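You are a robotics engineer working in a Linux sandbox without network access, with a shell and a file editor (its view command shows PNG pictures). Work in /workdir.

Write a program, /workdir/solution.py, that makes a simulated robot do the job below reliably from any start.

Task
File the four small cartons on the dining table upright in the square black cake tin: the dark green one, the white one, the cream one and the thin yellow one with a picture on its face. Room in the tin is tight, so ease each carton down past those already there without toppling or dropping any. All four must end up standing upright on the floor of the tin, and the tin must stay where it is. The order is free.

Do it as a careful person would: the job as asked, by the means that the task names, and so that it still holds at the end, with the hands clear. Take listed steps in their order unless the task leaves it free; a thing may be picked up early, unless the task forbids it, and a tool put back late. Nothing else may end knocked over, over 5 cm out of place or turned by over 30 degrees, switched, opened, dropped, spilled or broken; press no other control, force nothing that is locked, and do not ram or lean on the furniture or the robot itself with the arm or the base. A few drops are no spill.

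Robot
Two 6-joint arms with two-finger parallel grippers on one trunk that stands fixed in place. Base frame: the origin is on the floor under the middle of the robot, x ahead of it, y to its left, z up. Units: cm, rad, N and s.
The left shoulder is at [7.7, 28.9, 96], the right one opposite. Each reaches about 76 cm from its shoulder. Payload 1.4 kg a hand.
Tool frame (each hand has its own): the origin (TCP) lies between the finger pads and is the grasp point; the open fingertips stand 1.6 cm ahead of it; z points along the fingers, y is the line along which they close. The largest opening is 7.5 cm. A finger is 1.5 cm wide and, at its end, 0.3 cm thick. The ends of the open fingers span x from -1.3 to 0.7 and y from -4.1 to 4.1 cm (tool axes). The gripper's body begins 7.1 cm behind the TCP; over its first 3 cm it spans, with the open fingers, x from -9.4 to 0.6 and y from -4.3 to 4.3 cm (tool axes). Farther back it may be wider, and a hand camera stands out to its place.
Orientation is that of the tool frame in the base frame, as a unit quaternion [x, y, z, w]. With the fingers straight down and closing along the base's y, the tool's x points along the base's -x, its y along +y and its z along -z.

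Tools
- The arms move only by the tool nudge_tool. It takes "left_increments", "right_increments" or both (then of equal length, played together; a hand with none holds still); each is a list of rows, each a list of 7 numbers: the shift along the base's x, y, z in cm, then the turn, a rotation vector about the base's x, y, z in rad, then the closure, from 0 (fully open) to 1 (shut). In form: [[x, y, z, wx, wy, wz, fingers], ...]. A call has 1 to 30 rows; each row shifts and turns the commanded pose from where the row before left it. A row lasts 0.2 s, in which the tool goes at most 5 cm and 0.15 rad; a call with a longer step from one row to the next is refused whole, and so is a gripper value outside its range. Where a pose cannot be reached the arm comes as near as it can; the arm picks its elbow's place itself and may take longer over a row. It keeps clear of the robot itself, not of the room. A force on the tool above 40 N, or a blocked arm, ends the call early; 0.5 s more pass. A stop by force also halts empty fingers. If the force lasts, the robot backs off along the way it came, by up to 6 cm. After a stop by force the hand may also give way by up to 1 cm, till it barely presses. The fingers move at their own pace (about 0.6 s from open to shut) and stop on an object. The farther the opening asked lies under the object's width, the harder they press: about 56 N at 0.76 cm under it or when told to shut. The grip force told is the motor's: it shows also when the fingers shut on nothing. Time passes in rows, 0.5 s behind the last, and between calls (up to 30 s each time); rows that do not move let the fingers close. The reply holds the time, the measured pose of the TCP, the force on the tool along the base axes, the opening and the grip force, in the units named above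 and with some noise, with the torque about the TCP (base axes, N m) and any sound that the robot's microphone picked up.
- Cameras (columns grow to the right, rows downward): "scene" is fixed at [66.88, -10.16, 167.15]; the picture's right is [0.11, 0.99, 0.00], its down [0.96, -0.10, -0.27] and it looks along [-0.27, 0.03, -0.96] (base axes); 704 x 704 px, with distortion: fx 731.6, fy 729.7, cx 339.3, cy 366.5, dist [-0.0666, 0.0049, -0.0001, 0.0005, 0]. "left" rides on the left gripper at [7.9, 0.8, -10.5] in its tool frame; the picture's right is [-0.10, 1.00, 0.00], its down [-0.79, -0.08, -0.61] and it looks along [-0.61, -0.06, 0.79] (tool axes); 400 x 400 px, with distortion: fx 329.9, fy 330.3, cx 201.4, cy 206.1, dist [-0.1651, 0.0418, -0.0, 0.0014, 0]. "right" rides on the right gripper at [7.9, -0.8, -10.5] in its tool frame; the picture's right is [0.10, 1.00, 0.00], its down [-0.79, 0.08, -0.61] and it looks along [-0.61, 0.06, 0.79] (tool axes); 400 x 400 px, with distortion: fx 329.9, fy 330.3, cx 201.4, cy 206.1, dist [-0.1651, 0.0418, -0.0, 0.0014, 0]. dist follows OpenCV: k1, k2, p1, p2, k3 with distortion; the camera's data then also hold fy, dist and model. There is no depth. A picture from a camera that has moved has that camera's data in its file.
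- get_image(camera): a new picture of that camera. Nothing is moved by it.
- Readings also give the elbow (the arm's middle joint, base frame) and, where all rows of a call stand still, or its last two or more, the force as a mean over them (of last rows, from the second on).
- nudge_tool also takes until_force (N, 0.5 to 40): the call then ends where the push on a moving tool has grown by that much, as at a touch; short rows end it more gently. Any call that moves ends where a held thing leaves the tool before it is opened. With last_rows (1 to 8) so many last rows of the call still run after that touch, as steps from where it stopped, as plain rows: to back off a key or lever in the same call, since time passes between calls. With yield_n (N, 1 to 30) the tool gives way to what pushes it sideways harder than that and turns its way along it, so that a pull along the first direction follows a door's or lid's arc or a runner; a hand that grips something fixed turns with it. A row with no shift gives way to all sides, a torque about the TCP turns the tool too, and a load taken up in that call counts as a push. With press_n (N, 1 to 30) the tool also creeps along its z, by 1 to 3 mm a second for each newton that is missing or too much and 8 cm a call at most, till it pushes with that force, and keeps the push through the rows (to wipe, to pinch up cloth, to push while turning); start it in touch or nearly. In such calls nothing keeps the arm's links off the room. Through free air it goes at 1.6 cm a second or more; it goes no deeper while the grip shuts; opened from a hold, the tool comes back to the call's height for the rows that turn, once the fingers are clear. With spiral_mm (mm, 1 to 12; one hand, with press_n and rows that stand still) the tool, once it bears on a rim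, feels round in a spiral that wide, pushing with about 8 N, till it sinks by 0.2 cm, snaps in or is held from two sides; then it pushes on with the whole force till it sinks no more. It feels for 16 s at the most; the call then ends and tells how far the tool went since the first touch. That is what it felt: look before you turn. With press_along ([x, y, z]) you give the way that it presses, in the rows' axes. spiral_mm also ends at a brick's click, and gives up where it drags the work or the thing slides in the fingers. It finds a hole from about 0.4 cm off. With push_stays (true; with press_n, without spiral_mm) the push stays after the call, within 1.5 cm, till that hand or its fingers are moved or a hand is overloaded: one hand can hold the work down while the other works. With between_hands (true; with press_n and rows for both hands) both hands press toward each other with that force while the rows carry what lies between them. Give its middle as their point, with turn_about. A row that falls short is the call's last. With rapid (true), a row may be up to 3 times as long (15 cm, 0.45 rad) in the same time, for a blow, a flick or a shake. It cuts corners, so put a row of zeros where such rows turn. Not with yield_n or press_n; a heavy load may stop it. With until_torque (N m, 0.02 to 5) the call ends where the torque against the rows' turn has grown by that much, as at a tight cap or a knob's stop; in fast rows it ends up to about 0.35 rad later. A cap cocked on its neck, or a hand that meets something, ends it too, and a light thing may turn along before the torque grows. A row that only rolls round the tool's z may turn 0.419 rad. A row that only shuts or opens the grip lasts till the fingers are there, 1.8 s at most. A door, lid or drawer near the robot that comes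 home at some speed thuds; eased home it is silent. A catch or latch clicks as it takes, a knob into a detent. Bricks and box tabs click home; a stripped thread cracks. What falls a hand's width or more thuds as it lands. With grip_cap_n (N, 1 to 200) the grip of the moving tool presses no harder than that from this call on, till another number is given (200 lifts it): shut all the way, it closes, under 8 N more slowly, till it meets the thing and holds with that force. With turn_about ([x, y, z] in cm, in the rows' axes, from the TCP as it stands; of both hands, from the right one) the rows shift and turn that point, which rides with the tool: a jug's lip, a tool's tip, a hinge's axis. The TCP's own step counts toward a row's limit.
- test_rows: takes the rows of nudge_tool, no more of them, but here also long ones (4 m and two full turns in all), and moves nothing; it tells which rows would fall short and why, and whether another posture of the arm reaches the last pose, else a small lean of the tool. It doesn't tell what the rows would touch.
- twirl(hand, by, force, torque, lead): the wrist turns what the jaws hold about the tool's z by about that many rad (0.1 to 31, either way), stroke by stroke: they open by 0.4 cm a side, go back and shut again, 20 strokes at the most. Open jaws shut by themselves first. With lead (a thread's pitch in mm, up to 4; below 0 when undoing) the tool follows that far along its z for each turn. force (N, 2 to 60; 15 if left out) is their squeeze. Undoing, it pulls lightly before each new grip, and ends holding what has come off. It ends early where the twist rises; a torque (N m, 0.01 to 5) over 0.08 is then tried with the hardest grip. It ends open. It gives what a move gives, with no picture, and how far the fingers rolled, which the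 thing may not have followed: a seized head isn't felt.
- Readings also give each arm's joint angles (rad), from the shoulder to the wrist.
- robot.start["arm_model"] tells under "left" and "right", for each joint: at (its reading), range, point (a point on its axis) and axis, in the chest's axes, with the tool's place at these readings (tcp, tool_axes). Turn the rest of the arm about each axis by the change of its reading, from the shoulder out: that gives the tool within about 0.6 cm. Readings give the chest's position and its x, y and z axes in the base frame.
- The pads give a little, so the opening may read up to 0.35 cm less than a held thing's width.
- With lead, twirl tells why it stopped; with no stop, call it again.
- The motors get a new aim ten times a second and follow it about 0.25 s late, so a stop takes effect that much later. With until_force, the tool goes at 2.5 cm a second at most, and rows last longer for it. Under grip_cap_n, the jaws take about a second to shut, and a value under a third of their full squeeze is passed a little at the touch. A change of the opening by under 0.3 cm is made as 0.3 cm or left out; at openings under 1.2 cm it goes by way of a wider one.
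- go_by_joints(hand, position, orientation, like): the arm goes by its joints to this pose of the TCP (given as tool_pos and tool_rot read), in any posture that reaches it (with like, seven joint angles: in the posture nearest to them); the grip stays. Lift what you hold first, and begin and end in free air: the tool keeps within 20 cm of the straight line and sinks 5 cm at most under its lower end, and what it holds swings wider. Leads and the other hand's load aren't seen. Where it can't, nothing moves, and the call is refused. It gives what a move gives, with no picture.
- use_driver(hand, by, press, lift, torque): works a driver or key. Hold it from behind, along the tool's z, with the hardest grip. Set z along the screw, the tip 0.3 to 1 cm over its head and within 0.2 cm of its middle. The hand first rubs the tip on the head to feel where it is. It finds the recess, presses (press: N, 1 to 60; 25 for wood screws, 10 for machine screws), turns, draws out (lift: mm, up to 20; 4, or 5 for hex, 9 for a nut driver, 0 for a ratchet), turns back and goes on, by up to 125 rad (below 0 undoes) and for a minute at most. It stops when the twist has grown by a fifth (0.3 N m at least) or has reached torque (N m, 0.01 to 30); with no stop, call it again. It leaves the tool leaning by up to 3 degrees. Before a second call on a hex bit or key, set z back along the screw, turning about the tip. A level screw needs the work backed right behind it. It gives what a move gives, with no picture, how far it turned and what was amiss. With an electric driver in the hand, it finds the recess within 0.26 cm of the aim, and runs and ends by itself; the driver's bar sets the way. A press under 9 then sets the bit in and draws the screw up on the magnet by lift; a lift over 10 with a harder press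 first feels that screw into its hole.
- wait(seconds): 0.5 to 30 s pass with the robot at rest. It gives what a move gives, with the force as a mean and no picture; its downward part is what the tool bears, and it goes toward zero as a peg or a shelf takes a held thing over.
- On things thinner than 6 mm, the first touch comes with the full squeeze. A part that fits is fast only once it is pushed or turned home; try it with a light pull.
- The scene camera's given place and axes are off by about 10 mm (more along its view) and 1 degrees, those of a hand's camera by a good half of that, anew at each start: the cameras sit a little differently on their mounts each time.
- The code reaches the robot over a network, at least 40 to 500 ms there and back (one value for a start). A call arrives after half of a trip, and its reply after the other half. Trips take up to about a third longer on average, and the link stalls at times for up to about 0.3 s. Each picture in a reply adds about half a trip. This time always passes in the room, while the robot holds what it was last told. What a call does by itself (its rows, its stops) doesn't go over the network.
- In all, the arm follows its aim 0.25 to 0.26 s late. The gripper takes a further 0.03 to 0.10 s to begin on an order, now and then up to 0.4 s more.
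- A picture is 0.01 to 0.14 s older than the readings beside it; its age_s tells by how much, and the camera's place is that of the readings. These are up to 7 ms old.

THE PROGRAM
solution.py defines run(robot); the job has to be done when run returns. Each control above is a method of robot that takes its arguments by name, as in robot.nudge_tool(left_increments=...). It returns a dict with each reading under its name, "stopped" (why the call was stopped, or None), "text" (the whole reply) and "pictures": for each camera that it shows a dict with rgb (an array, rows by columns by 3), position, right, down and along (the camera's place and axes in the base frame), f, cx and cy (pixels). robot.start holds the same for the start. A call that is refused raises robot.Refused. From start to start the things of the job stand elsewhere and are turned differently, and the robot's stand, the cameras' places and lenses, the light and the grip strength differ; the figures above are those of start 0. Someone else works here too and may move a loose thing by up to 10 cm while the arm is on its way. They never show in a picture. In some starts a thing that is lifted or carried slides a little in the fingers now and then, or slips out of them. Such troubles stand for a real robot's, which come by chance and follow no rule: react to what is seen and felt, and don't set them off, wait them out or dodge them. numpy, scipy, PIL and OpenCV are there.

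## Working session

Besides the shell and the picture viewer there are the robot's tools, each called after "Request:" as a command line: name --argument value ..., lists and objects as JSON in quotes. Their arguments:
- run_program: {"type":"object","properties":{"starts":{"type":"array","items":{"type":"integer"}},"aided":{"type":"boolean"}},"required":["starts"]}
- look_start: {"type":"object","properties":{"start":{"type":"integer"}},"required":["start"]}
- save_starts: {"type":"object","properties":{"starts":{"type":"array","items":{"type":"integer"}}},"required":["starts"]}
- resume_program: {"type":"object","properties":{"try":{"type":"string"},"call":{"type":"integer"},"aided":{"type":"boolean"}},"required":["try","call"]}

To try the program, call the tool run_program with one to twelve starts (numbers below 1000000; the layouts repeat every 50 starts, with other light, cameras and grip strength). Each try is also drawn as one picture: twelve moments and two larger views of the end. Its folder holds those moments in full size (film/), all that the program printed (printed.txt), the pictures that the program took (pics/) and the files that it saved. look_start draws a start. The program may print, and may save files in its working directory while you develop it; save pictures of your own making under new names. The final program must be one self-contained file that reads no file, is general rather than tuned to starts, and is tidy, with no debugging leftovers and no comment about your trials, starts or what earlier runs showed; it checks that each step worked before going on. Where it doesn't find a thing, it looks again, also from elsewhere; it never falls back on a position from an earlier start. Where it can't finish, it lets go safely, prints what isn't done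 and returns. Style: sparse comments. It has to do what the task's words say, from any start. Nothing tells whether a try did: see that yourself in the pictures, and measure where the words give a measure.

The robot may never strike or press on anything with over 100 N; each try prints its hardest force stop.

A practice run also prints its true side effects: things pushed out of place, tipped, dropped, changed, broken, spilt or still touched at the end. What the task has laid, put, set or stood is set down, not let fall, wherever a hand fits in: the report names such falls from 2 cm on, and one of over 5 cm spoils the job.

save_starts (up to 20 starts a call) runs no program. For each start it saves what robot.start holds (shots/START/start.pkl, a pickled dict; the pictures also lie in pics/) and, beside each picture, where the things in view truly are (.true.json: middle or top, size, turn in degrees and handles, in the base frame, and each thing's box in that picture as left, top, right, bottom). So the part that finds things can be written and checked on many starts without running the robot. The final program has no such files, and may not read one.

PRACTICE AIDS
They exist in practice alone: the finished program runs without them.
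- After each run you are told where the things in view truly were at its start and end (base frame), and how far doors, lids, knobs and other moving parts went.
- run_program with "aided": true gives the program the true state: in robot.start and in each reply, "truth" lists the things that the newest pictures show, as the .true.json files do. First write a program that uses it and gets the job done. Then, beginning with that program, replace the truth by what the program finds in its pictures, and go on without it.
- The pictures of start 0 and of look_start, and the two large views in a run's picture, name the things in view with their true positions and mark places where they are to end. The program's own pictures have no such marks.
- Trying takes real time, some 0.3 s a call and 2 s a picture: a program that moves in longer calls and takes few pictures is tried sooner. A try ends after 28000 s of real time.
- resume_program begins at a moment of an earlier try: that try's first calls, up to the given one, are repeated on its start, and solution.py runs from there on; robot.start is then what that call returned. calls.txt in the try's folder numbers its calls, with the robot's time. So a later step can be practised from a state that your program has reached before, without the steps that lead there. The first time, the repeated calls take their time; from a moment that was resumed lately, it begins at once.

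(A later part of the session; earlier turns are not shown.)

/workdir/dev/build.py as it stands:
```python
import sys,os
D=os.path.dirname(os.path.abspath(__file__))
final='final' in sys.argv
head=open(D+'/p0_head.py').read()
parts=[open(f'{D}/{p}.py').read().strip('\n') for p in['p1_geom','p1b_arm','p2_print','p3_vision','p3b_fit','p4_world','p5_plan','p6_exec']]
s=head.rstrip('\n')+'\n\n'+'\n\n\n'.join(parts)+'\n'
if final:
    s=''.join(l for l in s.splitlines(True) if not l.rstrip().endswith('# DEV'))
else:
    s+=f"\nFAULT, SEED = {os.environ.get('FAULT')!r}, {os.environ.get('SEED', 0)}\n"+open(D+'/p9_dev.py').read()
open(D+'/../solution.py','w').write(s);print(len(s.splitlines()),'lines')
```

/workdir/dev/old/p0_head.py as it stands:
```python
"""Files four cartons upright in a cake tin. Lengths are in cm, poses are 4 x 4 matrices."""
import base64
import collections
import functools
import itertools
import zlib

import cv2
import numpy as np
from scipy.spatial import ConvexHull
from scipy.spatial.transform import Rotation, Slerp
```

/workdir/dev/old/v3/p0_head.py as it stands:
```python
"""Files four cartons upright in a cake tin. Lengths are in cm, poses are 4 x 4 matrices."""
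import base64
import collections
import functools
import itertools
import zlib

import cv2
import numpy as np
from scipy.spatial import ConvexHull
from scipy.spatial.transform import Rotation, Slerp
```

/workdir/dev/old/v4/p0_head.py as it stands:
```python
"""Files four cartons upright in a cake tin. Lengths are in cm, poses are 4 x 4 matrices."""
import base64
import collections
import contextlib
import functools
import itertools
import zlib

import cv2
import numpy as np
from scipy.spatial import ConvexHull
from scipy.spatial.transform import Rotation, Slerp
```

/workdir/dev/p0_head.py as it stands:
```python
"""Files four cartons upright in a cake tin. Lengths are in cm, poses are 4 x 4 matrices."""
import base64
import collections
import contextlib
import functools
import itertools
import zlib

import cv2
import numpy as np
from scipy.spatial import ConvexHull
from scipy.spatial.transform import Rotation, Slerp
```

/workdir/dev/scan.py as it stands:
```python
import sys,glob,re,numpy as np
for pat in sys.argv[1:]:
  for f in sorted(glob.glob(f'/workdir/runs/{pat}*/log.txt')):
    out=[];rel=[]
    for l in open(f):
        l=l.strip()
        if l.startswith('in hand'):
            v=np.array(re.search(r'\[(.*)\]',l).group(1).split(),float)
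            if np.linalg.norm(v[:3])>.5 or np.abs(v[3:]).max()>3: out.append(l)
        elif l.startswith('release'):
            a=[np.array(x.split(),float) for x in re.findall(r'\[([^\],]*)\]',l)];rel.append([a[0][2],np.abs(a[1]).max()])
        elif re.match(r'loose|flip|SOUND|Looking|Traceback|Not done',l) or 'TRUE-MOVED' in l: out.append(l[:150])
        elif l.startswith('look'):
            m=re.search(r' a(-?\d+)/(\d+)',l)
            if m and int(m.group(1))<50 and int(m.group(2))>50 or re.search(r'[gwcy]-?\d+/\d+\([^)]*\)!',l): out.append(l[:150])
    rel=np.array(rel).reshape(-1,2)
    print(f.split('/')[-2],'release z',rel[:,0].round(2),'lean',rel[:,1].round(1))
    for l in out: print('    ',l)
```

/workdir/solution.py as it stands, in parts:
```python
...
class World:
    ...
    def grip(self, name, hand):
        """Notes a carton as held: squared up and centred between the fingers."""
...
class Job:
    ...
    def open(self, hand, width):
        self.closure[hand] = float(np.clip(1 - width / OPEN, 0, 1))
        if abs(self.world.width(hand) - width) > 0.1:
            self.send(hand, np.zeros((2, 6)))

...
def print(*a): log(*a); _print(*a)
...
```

```bash
cd /workdir/dev; export OMP_NUM_THREADS=1 OPENBLAS_NUM_THREADS=1; python3 scan.py 021; grep -B16 -A6 "Looking" ../runs/021_start137/log.txt | cut -c1-170
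```

```text
021_start137 release z [0.02 0.13 0.03 0.03] lean [0.7 0.3 0.6 0.9]
     look left #10 t=73 f63/122(0.0,0) a64/383(1.1,1) y47/124(0.0,0)! c67/46(0.2,0) t63/196(0.1,0)
     Looking again: the yellow carton doesn't stand where it was put.
     loose yellow [-1.11  0.23  0.    0.   -0.    0.02] q 0.38 -> 0.88
021_start138 release z [0.05 0.08 0.19 0.07] lean [1.  0.8 1.9 0.9]
     loose green [-0.2  -0.02  0.18 -0.01  0.05 -0.  ] q 0.62 -> 0.79
021_start139 release z [ 0.03  0.16 -0.01 -0.  ] lean [1.1 0.9 0.8 0.1]
021_start153 release z [-0.06  0.07 -0.02  0.09] lean [0.9 1.  0.2 0.4]
021_start154 release z [ 0.04 -0.01  0.03 -0.1 ] lean [0.6 0.4 0.9 0.5]
021_start156 release z [ 0.16 -0.04  0.15  0.02] lean [0.7 0.8 0.8 0.9]
     loose cream [-0.55 -0.08  0.    0.   -0.    0.  ] q 0.64 -> 0.94
021_start158 release z [ 0.09  0.24 -0.03  0.03] lean [1.5 1.2 1.2 0.5]
021_start161 release z [-0.01  0.1   0.13 -0.02] lean [0.7 0.7 1.5 0.2]
   settle 1 [ 0.06 -0.    0.02 -0.03 -0.42  0.19]
  look left #6 t=42 f61/122(0.0,0) a79/558(0.1,0) w82/196(0.0,0) y70/159(0.1,0) g86/147(0.1,0) t88/55(0.0,0)
   off 0 [ 0.04  0.   -0.13]
   shut 1.91 14.0
   route left up 7.1 to [62.13 10.39 92.58] (+8.5)
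  look scene #7 t=56 g89/145(0.0,0) w85/137(0.0,0) c86/129(0.0,0) t85/284(0.0,0)
  look left #8 t=56 y78/161(0.1,0) a77/196(0.5,0) c61/81(0.1,0) t88/116(0.0,0)
   in hand [-0.09  0.01  0.   -0.01  0.13  0.05] w 1.91
   settle 0 [ 0.02 -0.18  0.   -0.44  0.27  0.79]
   settle 1 [ 0.09  0.16  0.02 -0.03  0.05  0.  ]
  look left #9 t=61 y86/160(0.0,0) a74/222(0.1,0) c64/73(0.0,0) t74/145(0.1,0)
   in hand [-0.08  0.01  0.01 -0.    0.22  0.04] w 1.91
   settle 2 [ 0.12  0.09  0.11 -0.04 -0.29 -0.11]
   down 0.01 F [-2.2, -0.3, 0.7]
   release at [ 6.73 -0.29  0.02] lean [0.73 0.58] F [-0.5, 1.2, 3.1]
  look left #10 t=73 f63/122(0.0,0) a64/383(1.1,1) y47/124(0.0,0)! c67/46(0.2,0) t63/196(0.1,0)
Looking again: the yellow carton doesn't stand where it was put.
   route left up 2.2 to [ 30.    44.   103.36] (+1.4)
   loose yellow [-1.11  0.23  0.    0.   -0.    0.02] q 0.38 -> 0.88
  look scene #11 t=85 y88/180(0.0,0) g89/145(0.0,0) w88/137(0.0,0) c86/129(0.0,0) t83/329(0.0,0)
MOVE white left tilt 40 span 3.5 to [0.   3.83 5.4 ] cost 9.3
   route left up 0.0 to [38.11  3.6  94.36] (+0.0)
  look left #12 t=92 f82/122(0.0,0) a80/869(0.7,2) g87/285(0.1,0) w87/216(0.1,0) y72/47(0.1,0) t74/320(0.1,0)
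```

```bash
cd /workdir/dev; export OMP_NUM_THREADS=1 OPENBLAS_NUM_THREADS=1; python3 show.py 021_start137 8 9 10b 10 10r 11z
```

```text
8 left {'yellow': (0.78, 161), 'all': (0.77, 196), 'cream': (0.61, 81), 'tin': (0.88, 116)} []
9 left {'yellow': (0.86, 160), 'all': (0.74, 222), 'cream': (0.64, 73), 'tin': (0.74, 145)} []
10 left {'fingers': (0.63, 122), 'all': (0.64, 383), 'yellow': (0.47, 124), 'cream': (0.67, 46), 'tin': (0.63, 196)} ['yellow']
10 left {'fingers': (0.63, 122), 'all': (0.64, 383), 'yellow': (0.47, 124), 'cream': (0.67, 46), 'tin': (0.63, 196)} ['yellow']
   loose yellow [-1.11  0.23  0.    0.   -0.    0.02] q 0.38 -> 0.88
11 scene {'yellow': (0.88, 180), 'green': (0.89, 145), 'white': (0.88, 137), 'cream': (0.86, 129), 'tin': (0.83, 329)} []
```

View /workdir/view/a.png

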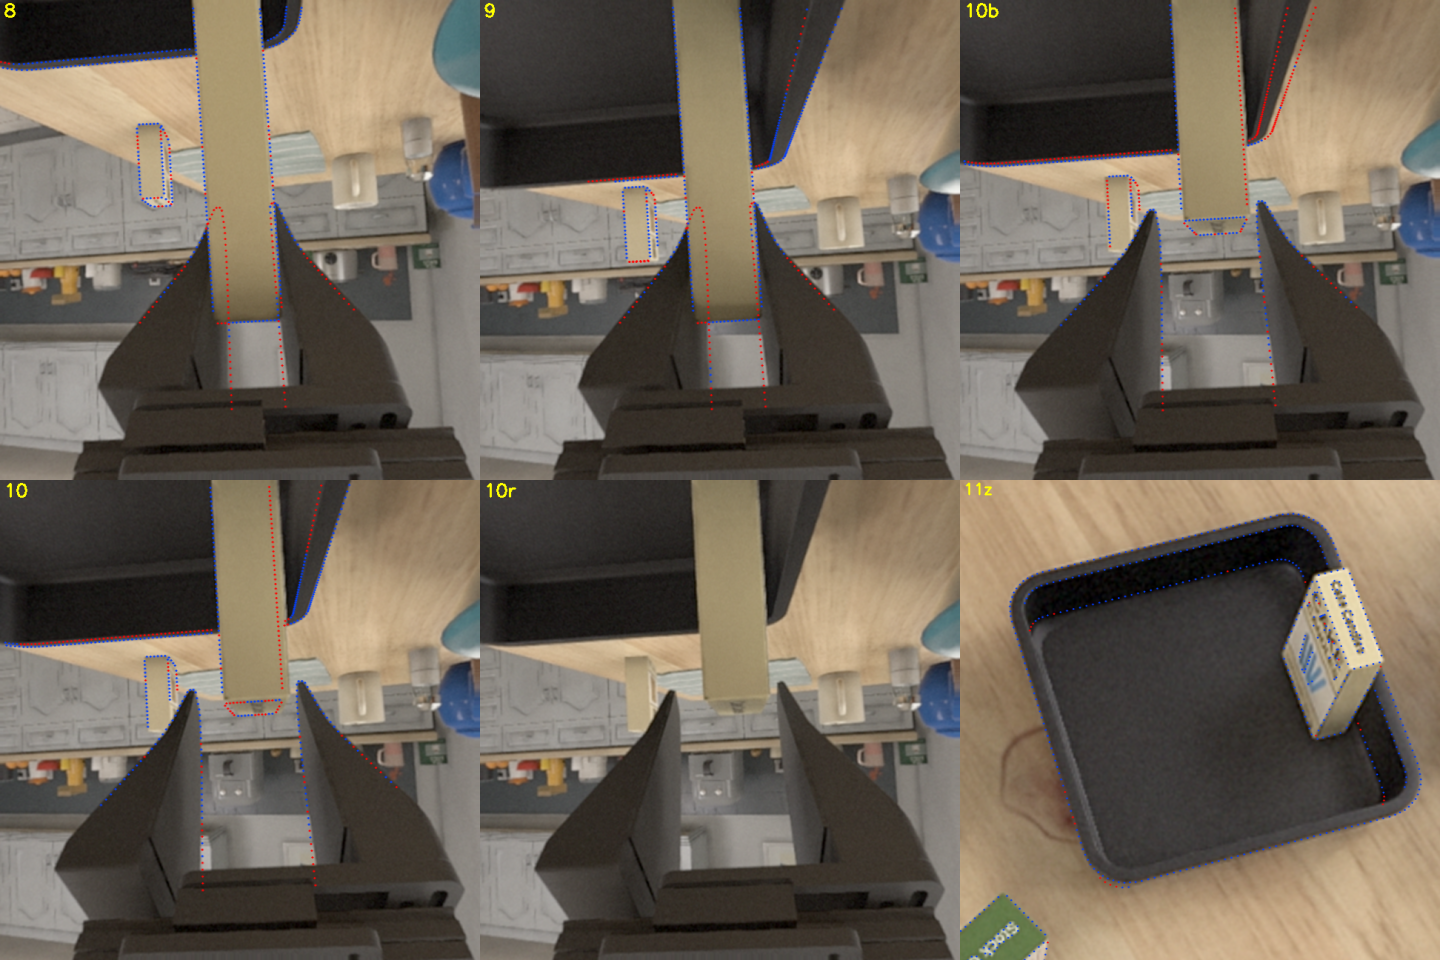

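```bash
cd /workdir/dev; python3 - <<'E'
s=open('p0_head.py').read()
s=s.replace('"""Files four cartons upright in a cake tin. Lengths are in cm, poses are 4 x 4 matrices."""','''"""Files four cartons upright in a cake tin.

Edge models of the tin and the cartons are fitted to the pictures, a planner picks the order, the grasps and the
places, and each step is checked by sight and by the grip. Lengths are in cm, poses are 4 x 4 matrices.
"""''')
open('p0_head.py','w').write(s)
E
mkdir -p old/v5; cp p*.py old/v5/; python3 build.py final; cd ..; awk 'length>120' solution.py | wc -l; grep -nE "DEV|log\(|pickle|notes|SNAPS|truth|open\(\"|traceback|TODO" solution.py; grep -n "#" solution.py | cut -c1-150; grep -n "print(" solution.py; python3 -c "
import importlib.util as u;s=u.spec_from_file_location('s','solution.py');m=u.module_from_spec(s);s.loader.exec_module(m);print('ok',m.run)"; tail -22 solution.py; rm -rf __pycache__
```

```text
1396 lines
1
20:CARTONS = {  # width, thickness, height
32:# ---------------------------------------------------------------- geometry
105:# ---------------------------------------------------------------- the robot's build
172:# The print on the cartons in four greys, 64 pixels a row: four tops, then four fronts and the back, on their sides.
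229:# ---------------------------------------------------------------- pictures and edge models
250:    if blur < 2:  # soft shading is no edge
295:# An edge is a row: point, direction, and 1 where it is known to be darker on its right (seen from the camera).
309:    half, rows = HALF[name] - 0.025, []  # the edges are rounded
346:    rim[:, 6] *= steepness > 0.65  # seen at a slant, the rim may shine
487:# ---------------------------------------------------------------- what is known of the world
521:        self.lost = {}  # where each missing thing last was
522:        self.sore = []  # hands and tool poses at which a step went wrong
523:        self.astray = False  # whether the last picture of a hand's camera belied what is known
535:        # The joints' errors show in the hand's turn far more than in its place.
768:# ---------------------------------------------------------------- planning
770:# An obstacle is an upright box that reaches down to the table: x, y, yaw, half length, half width, top.
772:SPREAD, HOVER = 2.0, 7.5  # how much wider than a carton the fingers open, and how high above it they first stop
773:EXTRA_MOVE, GIVE_UP = 3.0, 60.0  # costs
907:            if obstacle[5] > TABLE + 8:  # there must be reach enough to lift the carton over a neighbour
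998:    floor = TABLE if held and not world.unknown() else TABLE + 9.5  # where it may, it keeps above any carton
1039:# ---------------------------------------------------------------- doing the job
1042:FAST, CARRYING, SLOW = 2.6, 1.6, 0.45  # cm a row
1059:    # Moving
1142:    # Looking
1202:    # Handling
1391:        except Exception as setback:  # whatever went wrong, no hand may be left holding on
1392:            print(f"Looking again: {setback}.")
1396:    print("Not done: " + ", ".join(left) if left else "All four cartons stand in the tin.")
ok <function run at 0x7f5cb89f22a0>
    def let_go(self):
        """Lowers a carton that is still held until it touches, and leaves it there."""
        for name, hand in list(self.world.held.items()):
            with contextlib.suppress(Setback):
                self.send(hand, [(0, 0, -SLOW, 0, 0, 0)] * 60, until_force=6)
            if name in self.world.held:
                self.release(hand, name)
        return self.withdraw()


def run(robot):
    job = Job(robot)
    for action in [job.work] * 12 + [job.withdraw] * 2 + [job.let_go] * 2:
        try:
            if action():
                break
        except Exception as setback:  # whatever went wrong, no hand may be left holding on
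            print(f"Looking again: {setback}.")
            job.world.sore += [job.aim] if job.aim else []
            job.aim = None
    left = [name for name in CARTONS if name not in job.standing()]
    print("Not done: " + ", ".join(left) if left else "All four cartons stand in the tin.")
```

```bash
cd /workdir/dev; awk 'length>120{print FNR": "$0}' ../solution.py; sed -n 12,30p ../solution.py
```

```text
632:         """A function that gives, for a blur, the edges of a thing that the other things and the robot leave in sight."""

import cv2
import numpy as np
from scipy.spatial import ConvexHull
from scipy.spatial.transform import Rotation, Slerp

TABLE = 76.0
TIN_HALF, TIN_INNER, TIN_FLAT, TIN_RIM, TIN_FLOOR = 10.1, 9.1, 8.4, 4.6, 0.4
CARTONS = {  # width, thickness, height
    "green": (7.0, 3.5, 9.0),
    "white": (6.0, 3.5, 10.0),
    "cream": (7.0, 3.0, 9.5),
    "yellow": (6.0, 2.0, 10.0),
}
HALF = {name: np.array(size) / 2 for name, size in CARTONS.items()}
HANDS = {"left": -1, "right": 1}
OPEN = 7.5
UP = np.array([0.0, 0.0, 1.0])
```

```bash
cd /workdir/dev; sed -i 's/the edges of a thing that the other things and the robot leave in sight/the edges of a thing that other things and the robot leave in sight/' p4_world.py; python3 build.py final; awk 'length>120' ../solution.py | wc -l; cp ../solution.py old/final_candidate.py; md5sum ../solution.py
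```

```text
1396 lines
0
30a1293ef044090691ac1e0507c34146  ../solution.py
```

Request:
run_program --starts '[40,41,42,43,44]'

```text
start 40: the program ran to its end; ended at 250 s after 121 calls; force stops 0; side effects: none; picture: runs/022_start40/film.png
truly, at the start (base frame, cm): box of stock cubes middle [42.6, -9.1, 80.5], turned -140.0 degrees; cake tin1 top [43.2, 13.8, 76.4], turned -134.0 degrees; box of bay leaves middle [35.3, -1.5, 81.0], turned 81.0 degrees; box of dried yeast middle [59.0, -2.4, 80.7], turned 85.0 degrees; box of cake candles middle [27.6, 7.7, 81.0], turned -20.0 degrees; square cake tin middle [43.2, 13.8, 78.2], turned -134.0 degrees; napkin middle [20.9, 35.3, 76.1], its own corners [[42.2, 38.0, 76.2], [20.0, 55.4, 76.4], [1.6, 33.4, 76.1], [23.6, 16.0, 76.1]], 100% lying open; apple middle [50.3, 47.5, 79.1], turned 135.0 degrees; apple middle [61.0, 46.5, 79.2], turned 136.0 degrees
truly, at the end (base frame, cm): box of stock cubes middle [43.3, 8.4, 80.9], turned -134.0 degrees; cake tin1 top [43.2, 13.8, 76.4], turned -134.0 degrees; box of bay leaves middle [49.1, 13.4, 81.4], turned 136.0 degrees; box of dried yeast middle [38.1, 14.2, 81.1], turned 46.0 degrees; box of cake candles middle [43.3, 20.0, 81.4], turned -45.0 degrees; napkin middle [20.9, 35.3, 76.1], its own corners [[42.2, 38.0, 76.2], [20.0, 55.4, 76.4], [1.6, 33.4, 76.1], [23.6, 16.0, 76.1]], 100% lying open; apple middle [50.3, 47.5, 79.1], turned 135.0 degrees; square cake tin middle [43.2, 13.8, 78.2], turned -134.0 degrees
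All four cartons stand in the tin.

start 41: the program ran to its end; ended at 247 s after 124 calls; force stops 0; side effects: none; picture: runs/022_start41/film.png
truly, at the start (base frame, cm): box of stock cubes middle [53.7, -13.2, 80.5], turned 175.0 degrees; cake tin1 top [61.2, 2.4, 76.4], turned -58.0 degrees; box of bay leaves middle [38.7, 0.2, 81.0], turned 113.0 degrees; box of dried yeast middle [59.9, -22.1, 80.7], turned 147.0 degrees; box of cake candles middle [37.5, 9.8, 81.0], turned -90.0 degrees; napkin middle [27.9, 28.3, 76.1], its own corners [[49.3, 30.9, 76.2], [27.1, 48.3, 76.4], [8.7, 26.3, 76.1], [30.7, 8.9, 76.1]], 100% lying open; left dining table drawer middle [47.2, 27.1, 64.4], slid to 0.0 (shut 0.0, open 60.5); square cake tin middle [61.2, 2.4, 78.2], turned -58.0 degrees; apple middle [57.4, 40.4, 79.1], turned 135.0 degrees
truly, at the end (base frame, cm): box of stock cubes middle [64.7, 4.6, 80.9], turned 122.0 degrees; cake tin1 top [61.2, 2.4, 76.4], turned -58.0 degrees; box of bay leaves middle [57.4, 5.2, 81.4], turned 123.0 degrees; box of dried yeast middle [61.3, -4.6, 81.1], turned -148.0 degrees; box of cake candles middle [56.0, -1.5, 81.4], turned -58.0 degrees; napkin middle [27.9, 28.3, 76.1], its own corners [[49.3, 30.9, 76.2], [27.1, 48.3, 76.4], [8.7, 26.3, 76.1], [30.7, 8.9, 76.1]], 100% lying open
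truly, parts that move: left dining table drawer slides from 0 (shut) to 605 (open) mm: 0 at the start, 0 to 0 on the way, 0 at the end; right dining table drawer slides from 0 (shut) to 605 (open) mm: 0 at the start, 0 to 0 on the way, 0 at the end
All four cartons stand in the tin.

start 42: the program ran to its end; ended at 230 s after 123 calls; force stops 0; side effects: none; picture: runs/022_start42/film.png
truly, at the start (base frame, cm): box of stock cubes middle [61.5, -11.6, 80.5], turned 99.0 degrees; cake tin1 top [54.6, 14.3, 76.4], turned 129.0 degrees; box of bay leaves middle [45.7, -3.7, 81.0], turned 101.0 degrees; box of dried yeast middle [68.7, -7.1, 80.7], turned -10.0 degrees; box of cake candles middle [40.0, 21.4, 81.0], turned 16.0 degrees; napkin middle [27.9, 35.3, 76.1], its own corners [[49.3, 38.0, 76.2], [27.1, 55.4, 76.4], [8.7, 33.4, 76.1], [30.7, 16.0, 76.1]], 100% lying open; square cake tin middle [54.6, 14.3, 78.2], turned 129.0 degrees
truly, at the end (base frame, cm): box of stock cubes middle [54.1, 8.7, 80.9], turned 129.0 degrees; cake tin1 top [54.6, 14.3, 76.4], turned 129.0 degrees; box of bay leaves middle [59.3, 12.1, 81.4], turned 129.0 degrees; box of dried yeast middle [49.2, 15.2, 81.1], turned 39.0 degrees; box of cake candles middle [55.3, 20.4, 81.4], turned -51.0 degrees; napkin middle [27.9, 35.3, 76.1], its own corners [[49.3, 38.0, 76.2], [27.1, 55.4, 76.4], [8.7, 33.4, 76.1], [30.7, 16.0, 76.1]], 100% lying open; apple middle [57.4, 47.5, 79.1], turned 135.0 degrees
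truly, parts that move: right dining table drawer slides from 0 (shut) to 605 (open) mm: 0 at the start, 0 to 0 on the way, 0 at the end
All four cartons stand in the tin.

start 43: the program ran to its end; ended at 263 s after 124 calls; force stops 0; side effects: none; picture: runs/022_start43/film.png
truly, at the start (base frame, cm): box of stock cubes middle [54.7, -10.0, 80.5], turned -16.0 degrees; cake tin1 top [58.0, 14.7, 76.4], turned 143.0 degrees; box of bay leaves middle [47.5, 1.6, 81.0], turned 22.0 degrees; box of dried yeast middle [65.0, -17.5, 80.7], turned 21.0 degrees; box of cake candles middle [29.8, 8.6, 81.0], turned 135.0 degrees; napkin middle [27.9, 35.3, 76.1], its own corners [[49.3, 38.0, 76.2], [27.1, 55.4, 76.4], [8.7, 33.4, 76.1], [30.7, 16.0, 76.1]], 100% lying open; square cake tin middle [58.0, 14.7, 78.2], turned 143.0 degrees; left dining table drawer middle [47.2, 34.2, 64.4], slid to 0.0 (shut 0.0, open 60.5)
truly, at the end (base frame, cm): box of stock cubes middle [57.6, 20.4, 80.9], turned -37.0 degrees; cake tin1 top [58.0, 14.7, 76.4], turned 143.0 degrees; box of bay leaves middle [64.3, 15.4, 81.4], turned -37.0 degrees; box of dried yeast middle [57.2, 10.4, 81.1], turned 53.0 degrees; box of cake candles middle [51.9, 13.9, 81.4], turned 142.0 degrees; napkin middle [27.9, 35.3, 76.1], its own corners [[49.3, 38.0, 76.2], [27.1, 55.4, 76.4], [8.7, 33.4, 76.1], [30.7, 16.0, 76.1]], 100% lying open; apple middle [57.4, 47.5, 79.1], turned 135.0 degrees; left dining table drawer middle [47.2, 34.2, 64.4], slid to 0.0 (shut 0.0, open 60.5)
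truly, parts that move: left dining table drawer slides from 0 (shut) to 605 (open) mm: 0 at the start, 0 to 0 on the way, 0 at the end; right dining table drawer slides from 0 (shut) to 605 (open) mm: 0 at the start, 0 to 0 on the way, 0 at the end
All four cartons stand in the tin.

start 44: the program ran to its end; ended at 264 s after 125 calls; force stops 0; side effects: none; picture: runs/022_start44/film.png
truly, at the start (base frame, cm): box of stock cubes middle [57.1, -14.5, 80.5], turned 101.0 degrees; cake tin1 top [64.9, -0.7, 76.4], turned 47.0 degrees; box of bay leaves middle [43.2, 0.4, 81.0], turned 32.0 degrees; box of dried yeast middle [67.8, -19.9, 80.7], turned 41.0 degrees; box of cake candles middle [34.7, 7.8, 81.0], turned 45.0 degrees; napkin middle [24.4, 31.8, 76.1], its own corners [[45.8, 34.4, 76.2], [23.6, 51.8, 76.4], [5.2, 29.8, 76.1], [27.2, 12.4, 76.1]], 100% lying open; square cake tin middle [64.9, -0.7, 78.2], turned 47.0 degrees; left dining table drawer middle [43.7, 30.7, 64.4], slid to 0.0 (shut 0.0, open 60.5)
truly, at the end (base frame, cm): box of stock cubes middle [62.4, 2.1, 80.9], turned 138.0 degrees; cake tin1 top [64.9, -0.7, 76.4], turned 48.0 degrees; box of bay leaves middle [69.0, 3.8, 81.4], turned -43.0 degrees; box of dried yeast middle [65.6, -6.3, 81.1], turned 48.0 degrees; box of cake candles middle [57.6, -2.5, 81.4], turned -43.0 degrees; napkin middle [24.4, 31.8, 76.1], its own corners [[45.8, 34.4, 76.2], [23.6, 51.8, 76.4], [5.2, 29.8, 76.1], [27.2, 12.4, 76.1]], 100% lying open; left dining table drawer middle [43.7, 30.7, 64.4], slid to 0.0 (shut 0.0, open 60.5)
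truly, parts that move: left dining table drawer slides from 0 (shut) to 605 (open) mm: 0 at the start, 0 to 0 on the way, 0 at the end; right dining table drawer slides from 0 (shut) to 605 (open) mm: 0 at the start, 0 to 0 on the way, 0 at the end
All four cartons stand in the tin.
```

Request:
run_program --starts '[45,46,47,48,49]'

```text
start 45: the program ran to its end; ended at 254 s after 140 calls; force stops 0; side effects: none; picture: runs/023_start45/film.png
truly, at the start (base frame, cm): box of stock cubes middle [50.9, -10.9, 80.5], turned -114.0 degrees; cake tin1 top [54.3, 13.0, 76.4], turned 134.0 degrees; box of bay leaves middle [38.6, -7.2, 81.0], turned -24.0 degrees; box of dried yeast middle [60.8, -22.6, 80.7], turned -69.0 degrees; box of cake candles middle [38.3, 1.2, 81.0], turned 53.0 degrees; napkin middle [27.9, 28.3, 76.1], its own corners [[49.3, 30.9, 76.2], [27.1, 48.3, 76.4], [8.7, 26.3, 76.1], [30.7, 8.9, 76.1]], 100% lying open; square cake tin middle [54.3, 13.0, 78.2], turned 134.0 degrees; left dining table drawer middle [47.2, 27.1, 64.4], slid to 0.0 (shut 0.0, open 60.5); apple middle [57.4, 40.4, 79.1], turned 135.0 degrees
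truly, at the end (base frame, cm): box of stock cubes middle [57.4, 10.6, 80.9], turned -135.0 degrees; box of bay leaves middle [51.9, 15.9, 81.4], turned 44.0 degrees; box of dried yeast middle [50.0, 9.2, 81.1], turned -45.0 degrees; box of cake candles middle [59.1, 17.6, 81.4], turned 135.0 degrees; napkin middle [27.9, 28.3, 76.1], its own corners [[49.3, 30.9, 76.2], [27.1, 48.3, 76.4], [8.7, 26.3, 76.1], [30.7, 8.9, 76.1]], 100% lying open; apple middle [57.4, 40.4, 79.1], turned 135.0 degrees; apple middle [68.1, 39.4, 79.2], turned 136.0 degrees
truly, parts that move: left dining table drawer slides from 0 (shut) to 605 (open) mm: 0 at the start, 0 to 0 on the way, 0 at the end; right dining table drawer slides from 0 (shut) to 605 (open) mm: 0 at the start, 0 to 0 on the way, 0 at the end
All four cartons stand in the tin.

start 46: the program ran to its end; ended at 245 s after 122 calls; force stops 0; side effects: none; picture: runs/023_start46/film.png
truly, at the start (base frame, cm): box of stock cubes middle [53.1, -11.5, 80.5], turned 67.0 degrees; cake tin1 top [55.9, 14.3, 76.4], turned 45.0 degrees; box of bay leaves middle [39.0, 3.7, 81.0], turned 93.0 degrees; box of dried yeast middle [65.2, -6.8, 80.7], turned 151.0 degrees; box of cake candles middle [36.0, 14.6, 81.0], turned 67.0 degrees; napkin middle [24.4, 31.8, 76.1], its own corners [[45.8, 34.4, 76.2], [23.6, 51.8, 76.4], [5.2, 29.8, 76.1], [27.2, 12.4, 76.1]], 100% lying open; square cake tin middle [55.9, 14.3, 78.2], turned 45.0 degrees; left dining table drawer middle [43.7, 30.7, 64.4], slid to 0.0 (shut 0.0, open 60.5); apple middle [53.9, 43.9, 79.1], turned 135.0 degrees
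truly, at the end (base frame, cm): box of stock cubes middle [50.5, 14.4, 80.9], turned 45.0 degrees; cake tin1 top [55.9, 14.3, 76.4], turned 45.0 degrees; box of bay leaves middle [55.5, 20.1, 81.4], turned 135.0 degrees; box of dried yeast middle [56.4, 8.7, 81.1], turned -136.0 degrees; box of cake candles middle [61.1, 12.5, 81.4], turned 135.0 degrees; napkin middle [24.4, 31.8, 76.1], its own corners [[45.8, 34.4, 76.2], [23.6, 51.8, 76.4], [5.2, 29.8, 76.1], [27.2, 12.4, 76.1]], 100% lying open; apple middle [53.9, 43.9, 79.1], turned 135.0 degrees; apple middle [64.5, 42.9, 79.2], turned 136.0 degrees; left dining table drawer middle [43.7, 30.7, 64.4], slid to 0.0 (shut 0.0, open 60.5)
truly, parts that move: left dining table drawer slides from 0 (shut) to 605 (open) mm: 0 at the start, 0 to 0 on the way, 0 at the end; right dining table drawer slides from 0 (shut) to 605 (open) mm: 0 at the start, 0 to 0 on the way, 0 at the end
All four cartons stand in the tin.

start 47: the program ran to its end; ended at 269 s after 119 calls; force stops 0; side effects: none; picture: runs/023_start47/film.png
truly, at the start (base frame, cm): box of stock cubes middle [46.7, -9.2, 80.5], turned 56.0 degrees; cake tin1 top [41.8, 11.8, 76.4], turned 136.0 degrees; box of bay leaves middle [38.1, -6.9, 81.0], turned 179.0 degrees; box of dried yeast middle [59.0, -17.5, 80.7], turned -58.0 degrees; box of cake candles middle [27.6, 2.6, 81.0], turned -6.0 degrees; square cake tin middle [41.8, 11.8, 78.2], turned 136.0 degrees; napkin middle [20.9, 28.3, 76.1], its own corners [[42.2, 30.9, 76.2], [20.0, 48.3, 76.4], [1.6, 26.3, 76.1], [23.6, 8.9, 76.1]], 100% lying open; left dining table drawer middle [40.1, 27.1, 64.4], slid to 0.0 (shut 0.0, open 60.5); apple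 middle [50.3, 40.4, 79.1], turned 135.0 degrees; apple middle [61.0, 39.4, 79.2], turned 136.0 degrees
truly, at the end (base frame, cm): box of stock cubes middle [41.8, 6.3, 80.9], turned 46.0 degrees; cake tin1 top [41.8, 11.8, 76.4], turned 136.0 degrees; box of bay leaves middle [47.9, 11.7, 81.4], turned 136.0 degrees; box of dried yeast middle [36.3, 12.1, 81.1], turned 46.0 degrees; box of cake candles middle [41.7, 18.2, 81.4], turned -44.0 degrees; apple middle [50.3, 40.4, 79.1], turned 135.0 degrees; napkin middle [20.9, 28.3, 76.1], its own corners [[42.2, 30.9, 76.2], [20.0, 48.3, 76.4], [1.6, 26.3, 76.1], [23.6, 8.9, 76.1]], 100% lying open; apple middle [61.0, 39.4, 79.2], turned 136.0 degrees; square cake tin middle [41.8, 11.8, 78.2], turned 136.0 degrees
truly, parts that move: left dining table drawer slides from 0 (shut) to 605 (open) mm: 0 at the start, 0 to 0 on the way, 0 at the end
All four cartons stand in the tin.

start 48: the program ran to its end; ended at 251 s after 127 calls; force stops 0; side effects: none; picture: runs/023_start48/film.png
truly, at the start (base frame, cm): box of stock cubes middle [57.6, -10.5, 80.5], turned -47.0 degrees; cake tin1 top [50.1, 11.1, 76.4], turned -60.0 degrees; box of bay leaves middle [44.8, -11.5, 81.0], turned -145.0 degrees; box of dried yeast middle [58.8, -24.7, 80.7], turned 45.0 degrees; box of cake candles middle [33.5, 1.3, 81.0], turned 23.0 degrees; napkin middle [24.4, 31.8, 76.1], its own corners [[45.8, 34.4, 76.2], [23.6, 51.8, 76.4], [5.2, 29.8, 76.1], [27.2, 12.4, 76.1]], 100% lying open; square cake tin middle [50.1, 11.1, 78.2], turned -60.0 degrees; left dining table drawer middle [43.7, 30.7, 64.4], slid to 0.0 (shut 0.0, open 60.5); apple middle [53.9, 43.9, 79.1], turned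 135.0 degrees
truly, at the end (base frame, cm): box of stock cubes middle [49.7, 15.4, 80.9], turned -60.0 degrees; cake tin1 top [50.1, 11.1, 76.4], turned -60.0 degrees; box of bay leaves middle [44.2, 12.5, 81.4], turned -149.0 degrees; box of dried yeast middle [52.0, 8.1, 81.1], turned 31.0 degrees; box of cake candles middle [56.2, 14.4, 81.4], turned -59.0 degrees; napkin middle [24.4, 31.8, 76.1], its own corners [[45.8, 34.4, 76.2], [23.6, 51.8, 76.4], [5.2, 29.8, 76.1], [27.2, 12.4, 76.1]], 100% lying open
truly, parts that move: left dining table drawer slides from 0 (shut) to 605 (open) mm: 0 at the start, 0 to 0 on the way, 0 at the end
All four cartons stand in the tin.

start 49: the program ran to its end; ended at 239 s after 123 calls; force stops 0; side effects: none; picture: runs/023_start49/film.png
truly, at the start (base frame, cm): box of stock cubes middle [48.9, -13.6, 80.5], turned 75.0 degrees; cake tin1 top [64.3, -5.1, 76.4], turned 55.0 degrees; box of bay leaves middle [42.5, -6.4, 81.0], turned -29.0 degrees; box of dried yeast middle [58.7, -24.3, 80.7], turned 72.0 degrees; box of cake candles middle [49.4, 2.8, 81.0], turned 151.0 degrees; napkin middle [27.9, 28.3, 76.1], its own corners [[49.3, 30.9, 76.2], [27.1, 48.3, 76.4], [8.7, 26.3, 76.1], [30.7, 8.9, 76.1]], 100% lying open; left dining table drawer middle [47.2, 27.1, 64.4], slid to 0.0 (shut 0.0, open 60.5); square cake tin middle [64.3, -5.1, 78.2], turned 55.0 degrees; apple middle [57.4, 40.4, 79.1], turned 135.0 degrees
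truly, at the end (base frame, cm): box of stock cubes middle [59.0, -6.1, 80.9], turned 56.0 degrees; cake tin1 top [64.3, -5.1, 76.4], turned 55.0 degrees; box of bay leaves middle [63.2, 0.6, 81.4], turned -35.0 degrees; box of dried yeast middle [66.0, -6.1, 81.1], turned 56.0 degrees; box of cake candles middle [67.3, -12.8, 81.4], turned -125.0 degrees; napkin middle [27.9, 28.3, 76.1], its own corners [[49.3, 30.9, 76.2], [27.1, 48.3, 76.4], [8.7, 26.3, 76.1], [30.7, 8.9, 76.1]], 100% lying open
truly, parts that move: left dining table drawer slides from 0 (shut) to 605 (open) mm: 0 at the start, 0 to 0 on the way, 0 at the end
All four cartons stand in the tin.
```

```bash
cd /workdir; ls runs/022_start40 runs/022_start40/film | head -30; python3 - <<'E'
import numpy as np,glob,cv2
S={'g':(7,3.5,9),'w':(6,3.5,10),'c':(7,3,9.5),'y':(6,2,10)}
R={40:((43.2,13.8,-134),[(43.3,8.4,80.9,-134),(49.1,13.4,81.4,136),(38.1,14.2,81.1,46),(43.3,20.0,81.4,-45)]),
41:((61.2,2.4,-58),[(64.7,4.6,80.9,122),(57.4,5.2,81.4,123),(61.3,-4.6,81.1,-148),(56.0,-1.5,81.4,-58)]),
42:((54.6,14.3,129),[(54.1,8.7,80.9,129),(59.3,12.1,81.4,129),(49.2,15.2,81.1,39),(55.3,20.4,81.4,-51)]),
43:((58,14.7,143),[(57.6,20.4,80.9,-37),(64.3,15.4,81.4,-37),(57.2,10.4,81.1,53),(51.9,13.9,81.4,142)]),
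44:((64.9,-.7,48),[(62.4,2.1,80.9,138),(69,3.8,81.4,-43),(65.6,-6.3,81.1,48),(57.6,-2.5,81.4,-43)]),
45:((54.3,13,134),[(57.4,10.6,80.9,-135),(51.9,15.9,81.4,44),(50,9.2,81.1,-45),(59.1,17.6,81.4,135)]),
46:((55.9,14.3,45),[(50.5,14.4,80.9,45),(55.5,20.1,81.4,135),(56.4,8.7,81.1,-136),(61.1,12.5,81.4,135)]),
47:((41.8,11.8,136),[(41.8,6.3,80.9,46),(47.9,11.7,81.4,136),(36.3,12.1,81.1,46),(41.7,18.2,81.4,-44)]),
48:((50.1,11.1,-60),[(49.7,15.4,80.9,-60),(44.2,12.5,81.4,-149),(52,8.1,81.1,31),(56.2,14.4,81.4,-59)]),
49:((64.3,-5.1,55),[(59,-6.1,80.9,56),(63.2,.6,81.4,-35),(66,-6.1,81.1,56),(67.3,-12.8,81.4,-125)])}
rot=lambda a:np.array([[np.cos(np.radians(a)),-np.sin(np.radians(a))],[np.sin(np.radians(a)),np.cos(np.radians(a))]])
for s,(t,cs) in R.items():
    o=[]
    for (n,z),c in zip(S.items(),cs):
        P=np.array([[a*z[0]/2,b*z[1]/2] for a in(-1,1) for b in(-1,1)])@rot(c[3]).T+np.array(c[:2])-t[:2]
        o.append(f"{n}: foot {c[2]-z[2]/2:.2f} reach {np.abs(P@rot(t[2])).max():.1f}")
    print(s,' | '.join(o))
ims=[]
for s in R:
    im=cv2.imread(glob.glob(f'runs/02[23]_start{s}/film.png')[0])[600:1000,120:520].copy();im=cv2.resize(im,(384,384));cv2.putText(im,str(s),(5,28),0,1,(0,255,255),2);ims.append(im)
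cv2.imwrite('view/final.png',np.vstack([np.hstack(ims[:5]),np.hstack(ims[5:])]))
E
md5sum solution.py
```

```text
runs/022_start40:
calls.txt
film
film.png
pics
printed.txt
solution.py

runs/022_start40/film:
00_0s.png
01_21s.png
02_48s.png
03_63s.png
04_81s.png
05_98s.png
06_119s.png
07_142s.png
08_168s.png
09_187s.png
10_230s.png
11_250s.png
40 g: foot 76.40 reach 7.3 | w: foot 76.40 reach 7.5 | c: foot 76.35 reach 6.8 | y: foot 76.40 reach 7.3
41 g: foot 76.40 reach 5.9 | w: foot 76.40 reach 7.4 | c: foot 76.35 reach 7.5 | y: foot 76.40 reach 7.5
42 g: foot 76.40 reach 7.5 | w: foot 76.40 reach 7.7 | c: foot 76.35 reach 7.1 | y: foot 76.40 reach 7.3
43 g: foot 76.40 reach 7.2 | w: foot 76.40 reach 7.6 | c: foot 76.35 reach 7.4 | y: foot 76.40 reach 7.4
44 g: foot 76.40 reach 7.2 | w: foot 76.40 reach 7.9 | c: foot 76.35 reach 7.2 | y: foot 76.40 reach 7.3
45 g: foot 76.40 reach 5.7 | w: foot 76.40 reach 5.5 | c: foot 76.35 reach 7.3 | y: foot 76.40 reach 7.7
46 g: foot 76.40 reach 7.2 | w: foot 76.40 reach 7.4 | c: foot 76.35 reach 7.1 | y: foot 76.40 reach 7.9
47 g: foot 76.40 reach 7.5 | w: foot 76.40 reach 7.5 | c: foot 76.35 reach 7.1 | y: foot 76.40 reach 7.5
48 g: foot 76.40 reach 7.4 | w: foot 76.40 reach 7.4 | c: foot 76.35 reach 5.1 | y: foot 76.40 reach 8.0
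49 g: foot 76.40 reach 7.4 | w: foot 76.40 reach 7.2 | c: foot 76.35 reach 3.7 | y: foot 76.40 reach 7.9
30a1293ef044090691ac1e0507c34146  solution.py
```

View /workdir/view/final.png

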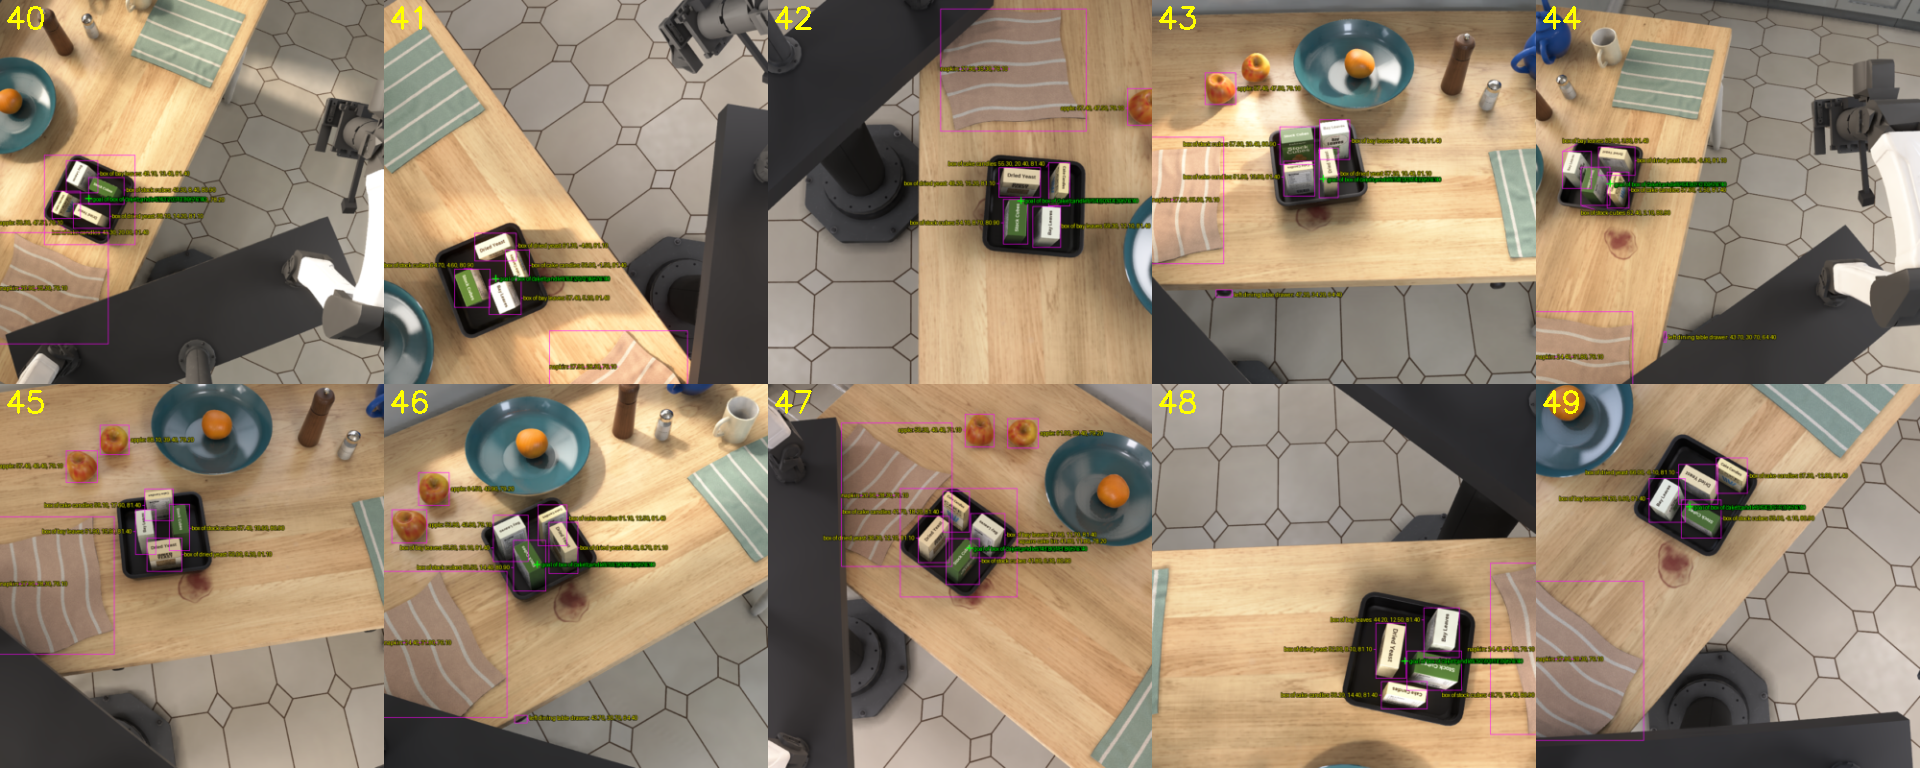

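```bash
cd /workdir/runs; for d in *; do printf "%s: %s | inj=%s\n" $d "$(tail -n1 $d/printed.txt 2>/dev/null | cut -c1-60)" "$(grep -c INJECTED $d/printed.txt 2>/dev/null)"; done | grep -vE "All four cartons stand in the tin. \| inj=0" | cut -c1-110; echo; ls | cut -c1-3 | uniq -c | tr '\n' ';'; echo; for s in 52 64; do head -c 500 011_start$s/printed.txt; echo ...; done
```

```text
003_start0: back     t=48.2 r cmd [56.34 -8.39 88.16] err [ 0.76  4.18 - | inj=0
004_start0: geo      t=164.9 r cmd [ 64.  -2. 106.] err [-0.17 -0.09  1. | inj=0
004_start11: geo      t=147.0 r cmd [ 64.  -2. 106.] err [-0.19  0.11  0. | inj=0
004_start36: geo      t=153.0 r cmd [ 64.  -2. 106.] err [-0.27  0.11  0. | inj=0
005_start50: Not filed: green, white, cream | inj=0
007_start61: Not filed: green, white, cream, yellow | inj=0
010_start52:  | inj=0
010_start55: Setback: the white one isn't where it was | inj=0
010_start59:  | inj=0
010_start61: Not filed: yellow, green | inj=0
010_start62:  | inj=0
010_start64:  | inj=0
010_start65:  | inj=0
011_start52: Not done: white | inj=0
011_start64: Not done: green, cream, yellow | inj=0
015_start84: All four cartons stand in the tin. | inj=1
015_start85: All four cartons stand in the tin. | inj=1
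015_start86: All four cartons stand in the tin. | inj=1
015_start87: All four cartons stand in the tin. | inj=1
015_start88: All four cartons stand in the tin. | inj=1
015_start89: Not done: white | inj=1
016_start100: All four cartons stand in the tin. | inj=1
016_start101: All four cartons stand in the tin. | inj=1
016_start102: Not done: yellow | inj=1
016_start103: All four cartons stand in the tin. | inj=1
016_start104: All four cartons stand in the tin. | inj=1
016_start105: All four cartons stand in the tin. | inj=1
017_start106: All four cartons stand in the tin. | inj=1
017_start107: All four cartons stand in the tin. | inj=1
017_start108: All four cartons stand in the tin. | inj=1
017_start109: All four cartons stand in the tin. | inj=1
017_start110: All four cartons stand in the tin. | inj=1
017_start111: All four cartons stand in the tin. | inj=1
017_start112: All four cartons stand in the tin. | inj=1

      1 003;      3 004;      1 005;      1 006;      6 007;     12 010;      6 011;      6 012;      6 013;      7 014;      6 015;      6 016;      7 017;      8 018;      8 019;      8 020;      8 021;      5 022;      5 023;
Looking again, as the left arm stopped short.
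Looking again, as the left arm stopped short.
Looking again, as the right arm stopped short.
Looking again, as the left arm stopped short.
Looking again, as the left hand has no clear way.
Looking again, as the left hand has no clear way.
Looking again, as the left hand has no clear way.
Looking again, as the right hand has no clear way.
Looking again, as the right hand has no clear way.
Looking again, as the left hand has no clear way.
Looking again...
Looking again, as the left arm stopped short.
Looking again, as the left arm stopped short.
Looking again, as the right arm stopped short.
Looking again, as the right arm stopped short.
Looking again, as the right arm stopped short.
Looking again, as the right arm stopped short.
Looking again, as the right arm stopped short.
Looking again, as the right arm stopped short.
Looking again, as the right arm stopped short.
Looking again, as the left arm stopped short.
Looking again, as the left arm st...
```

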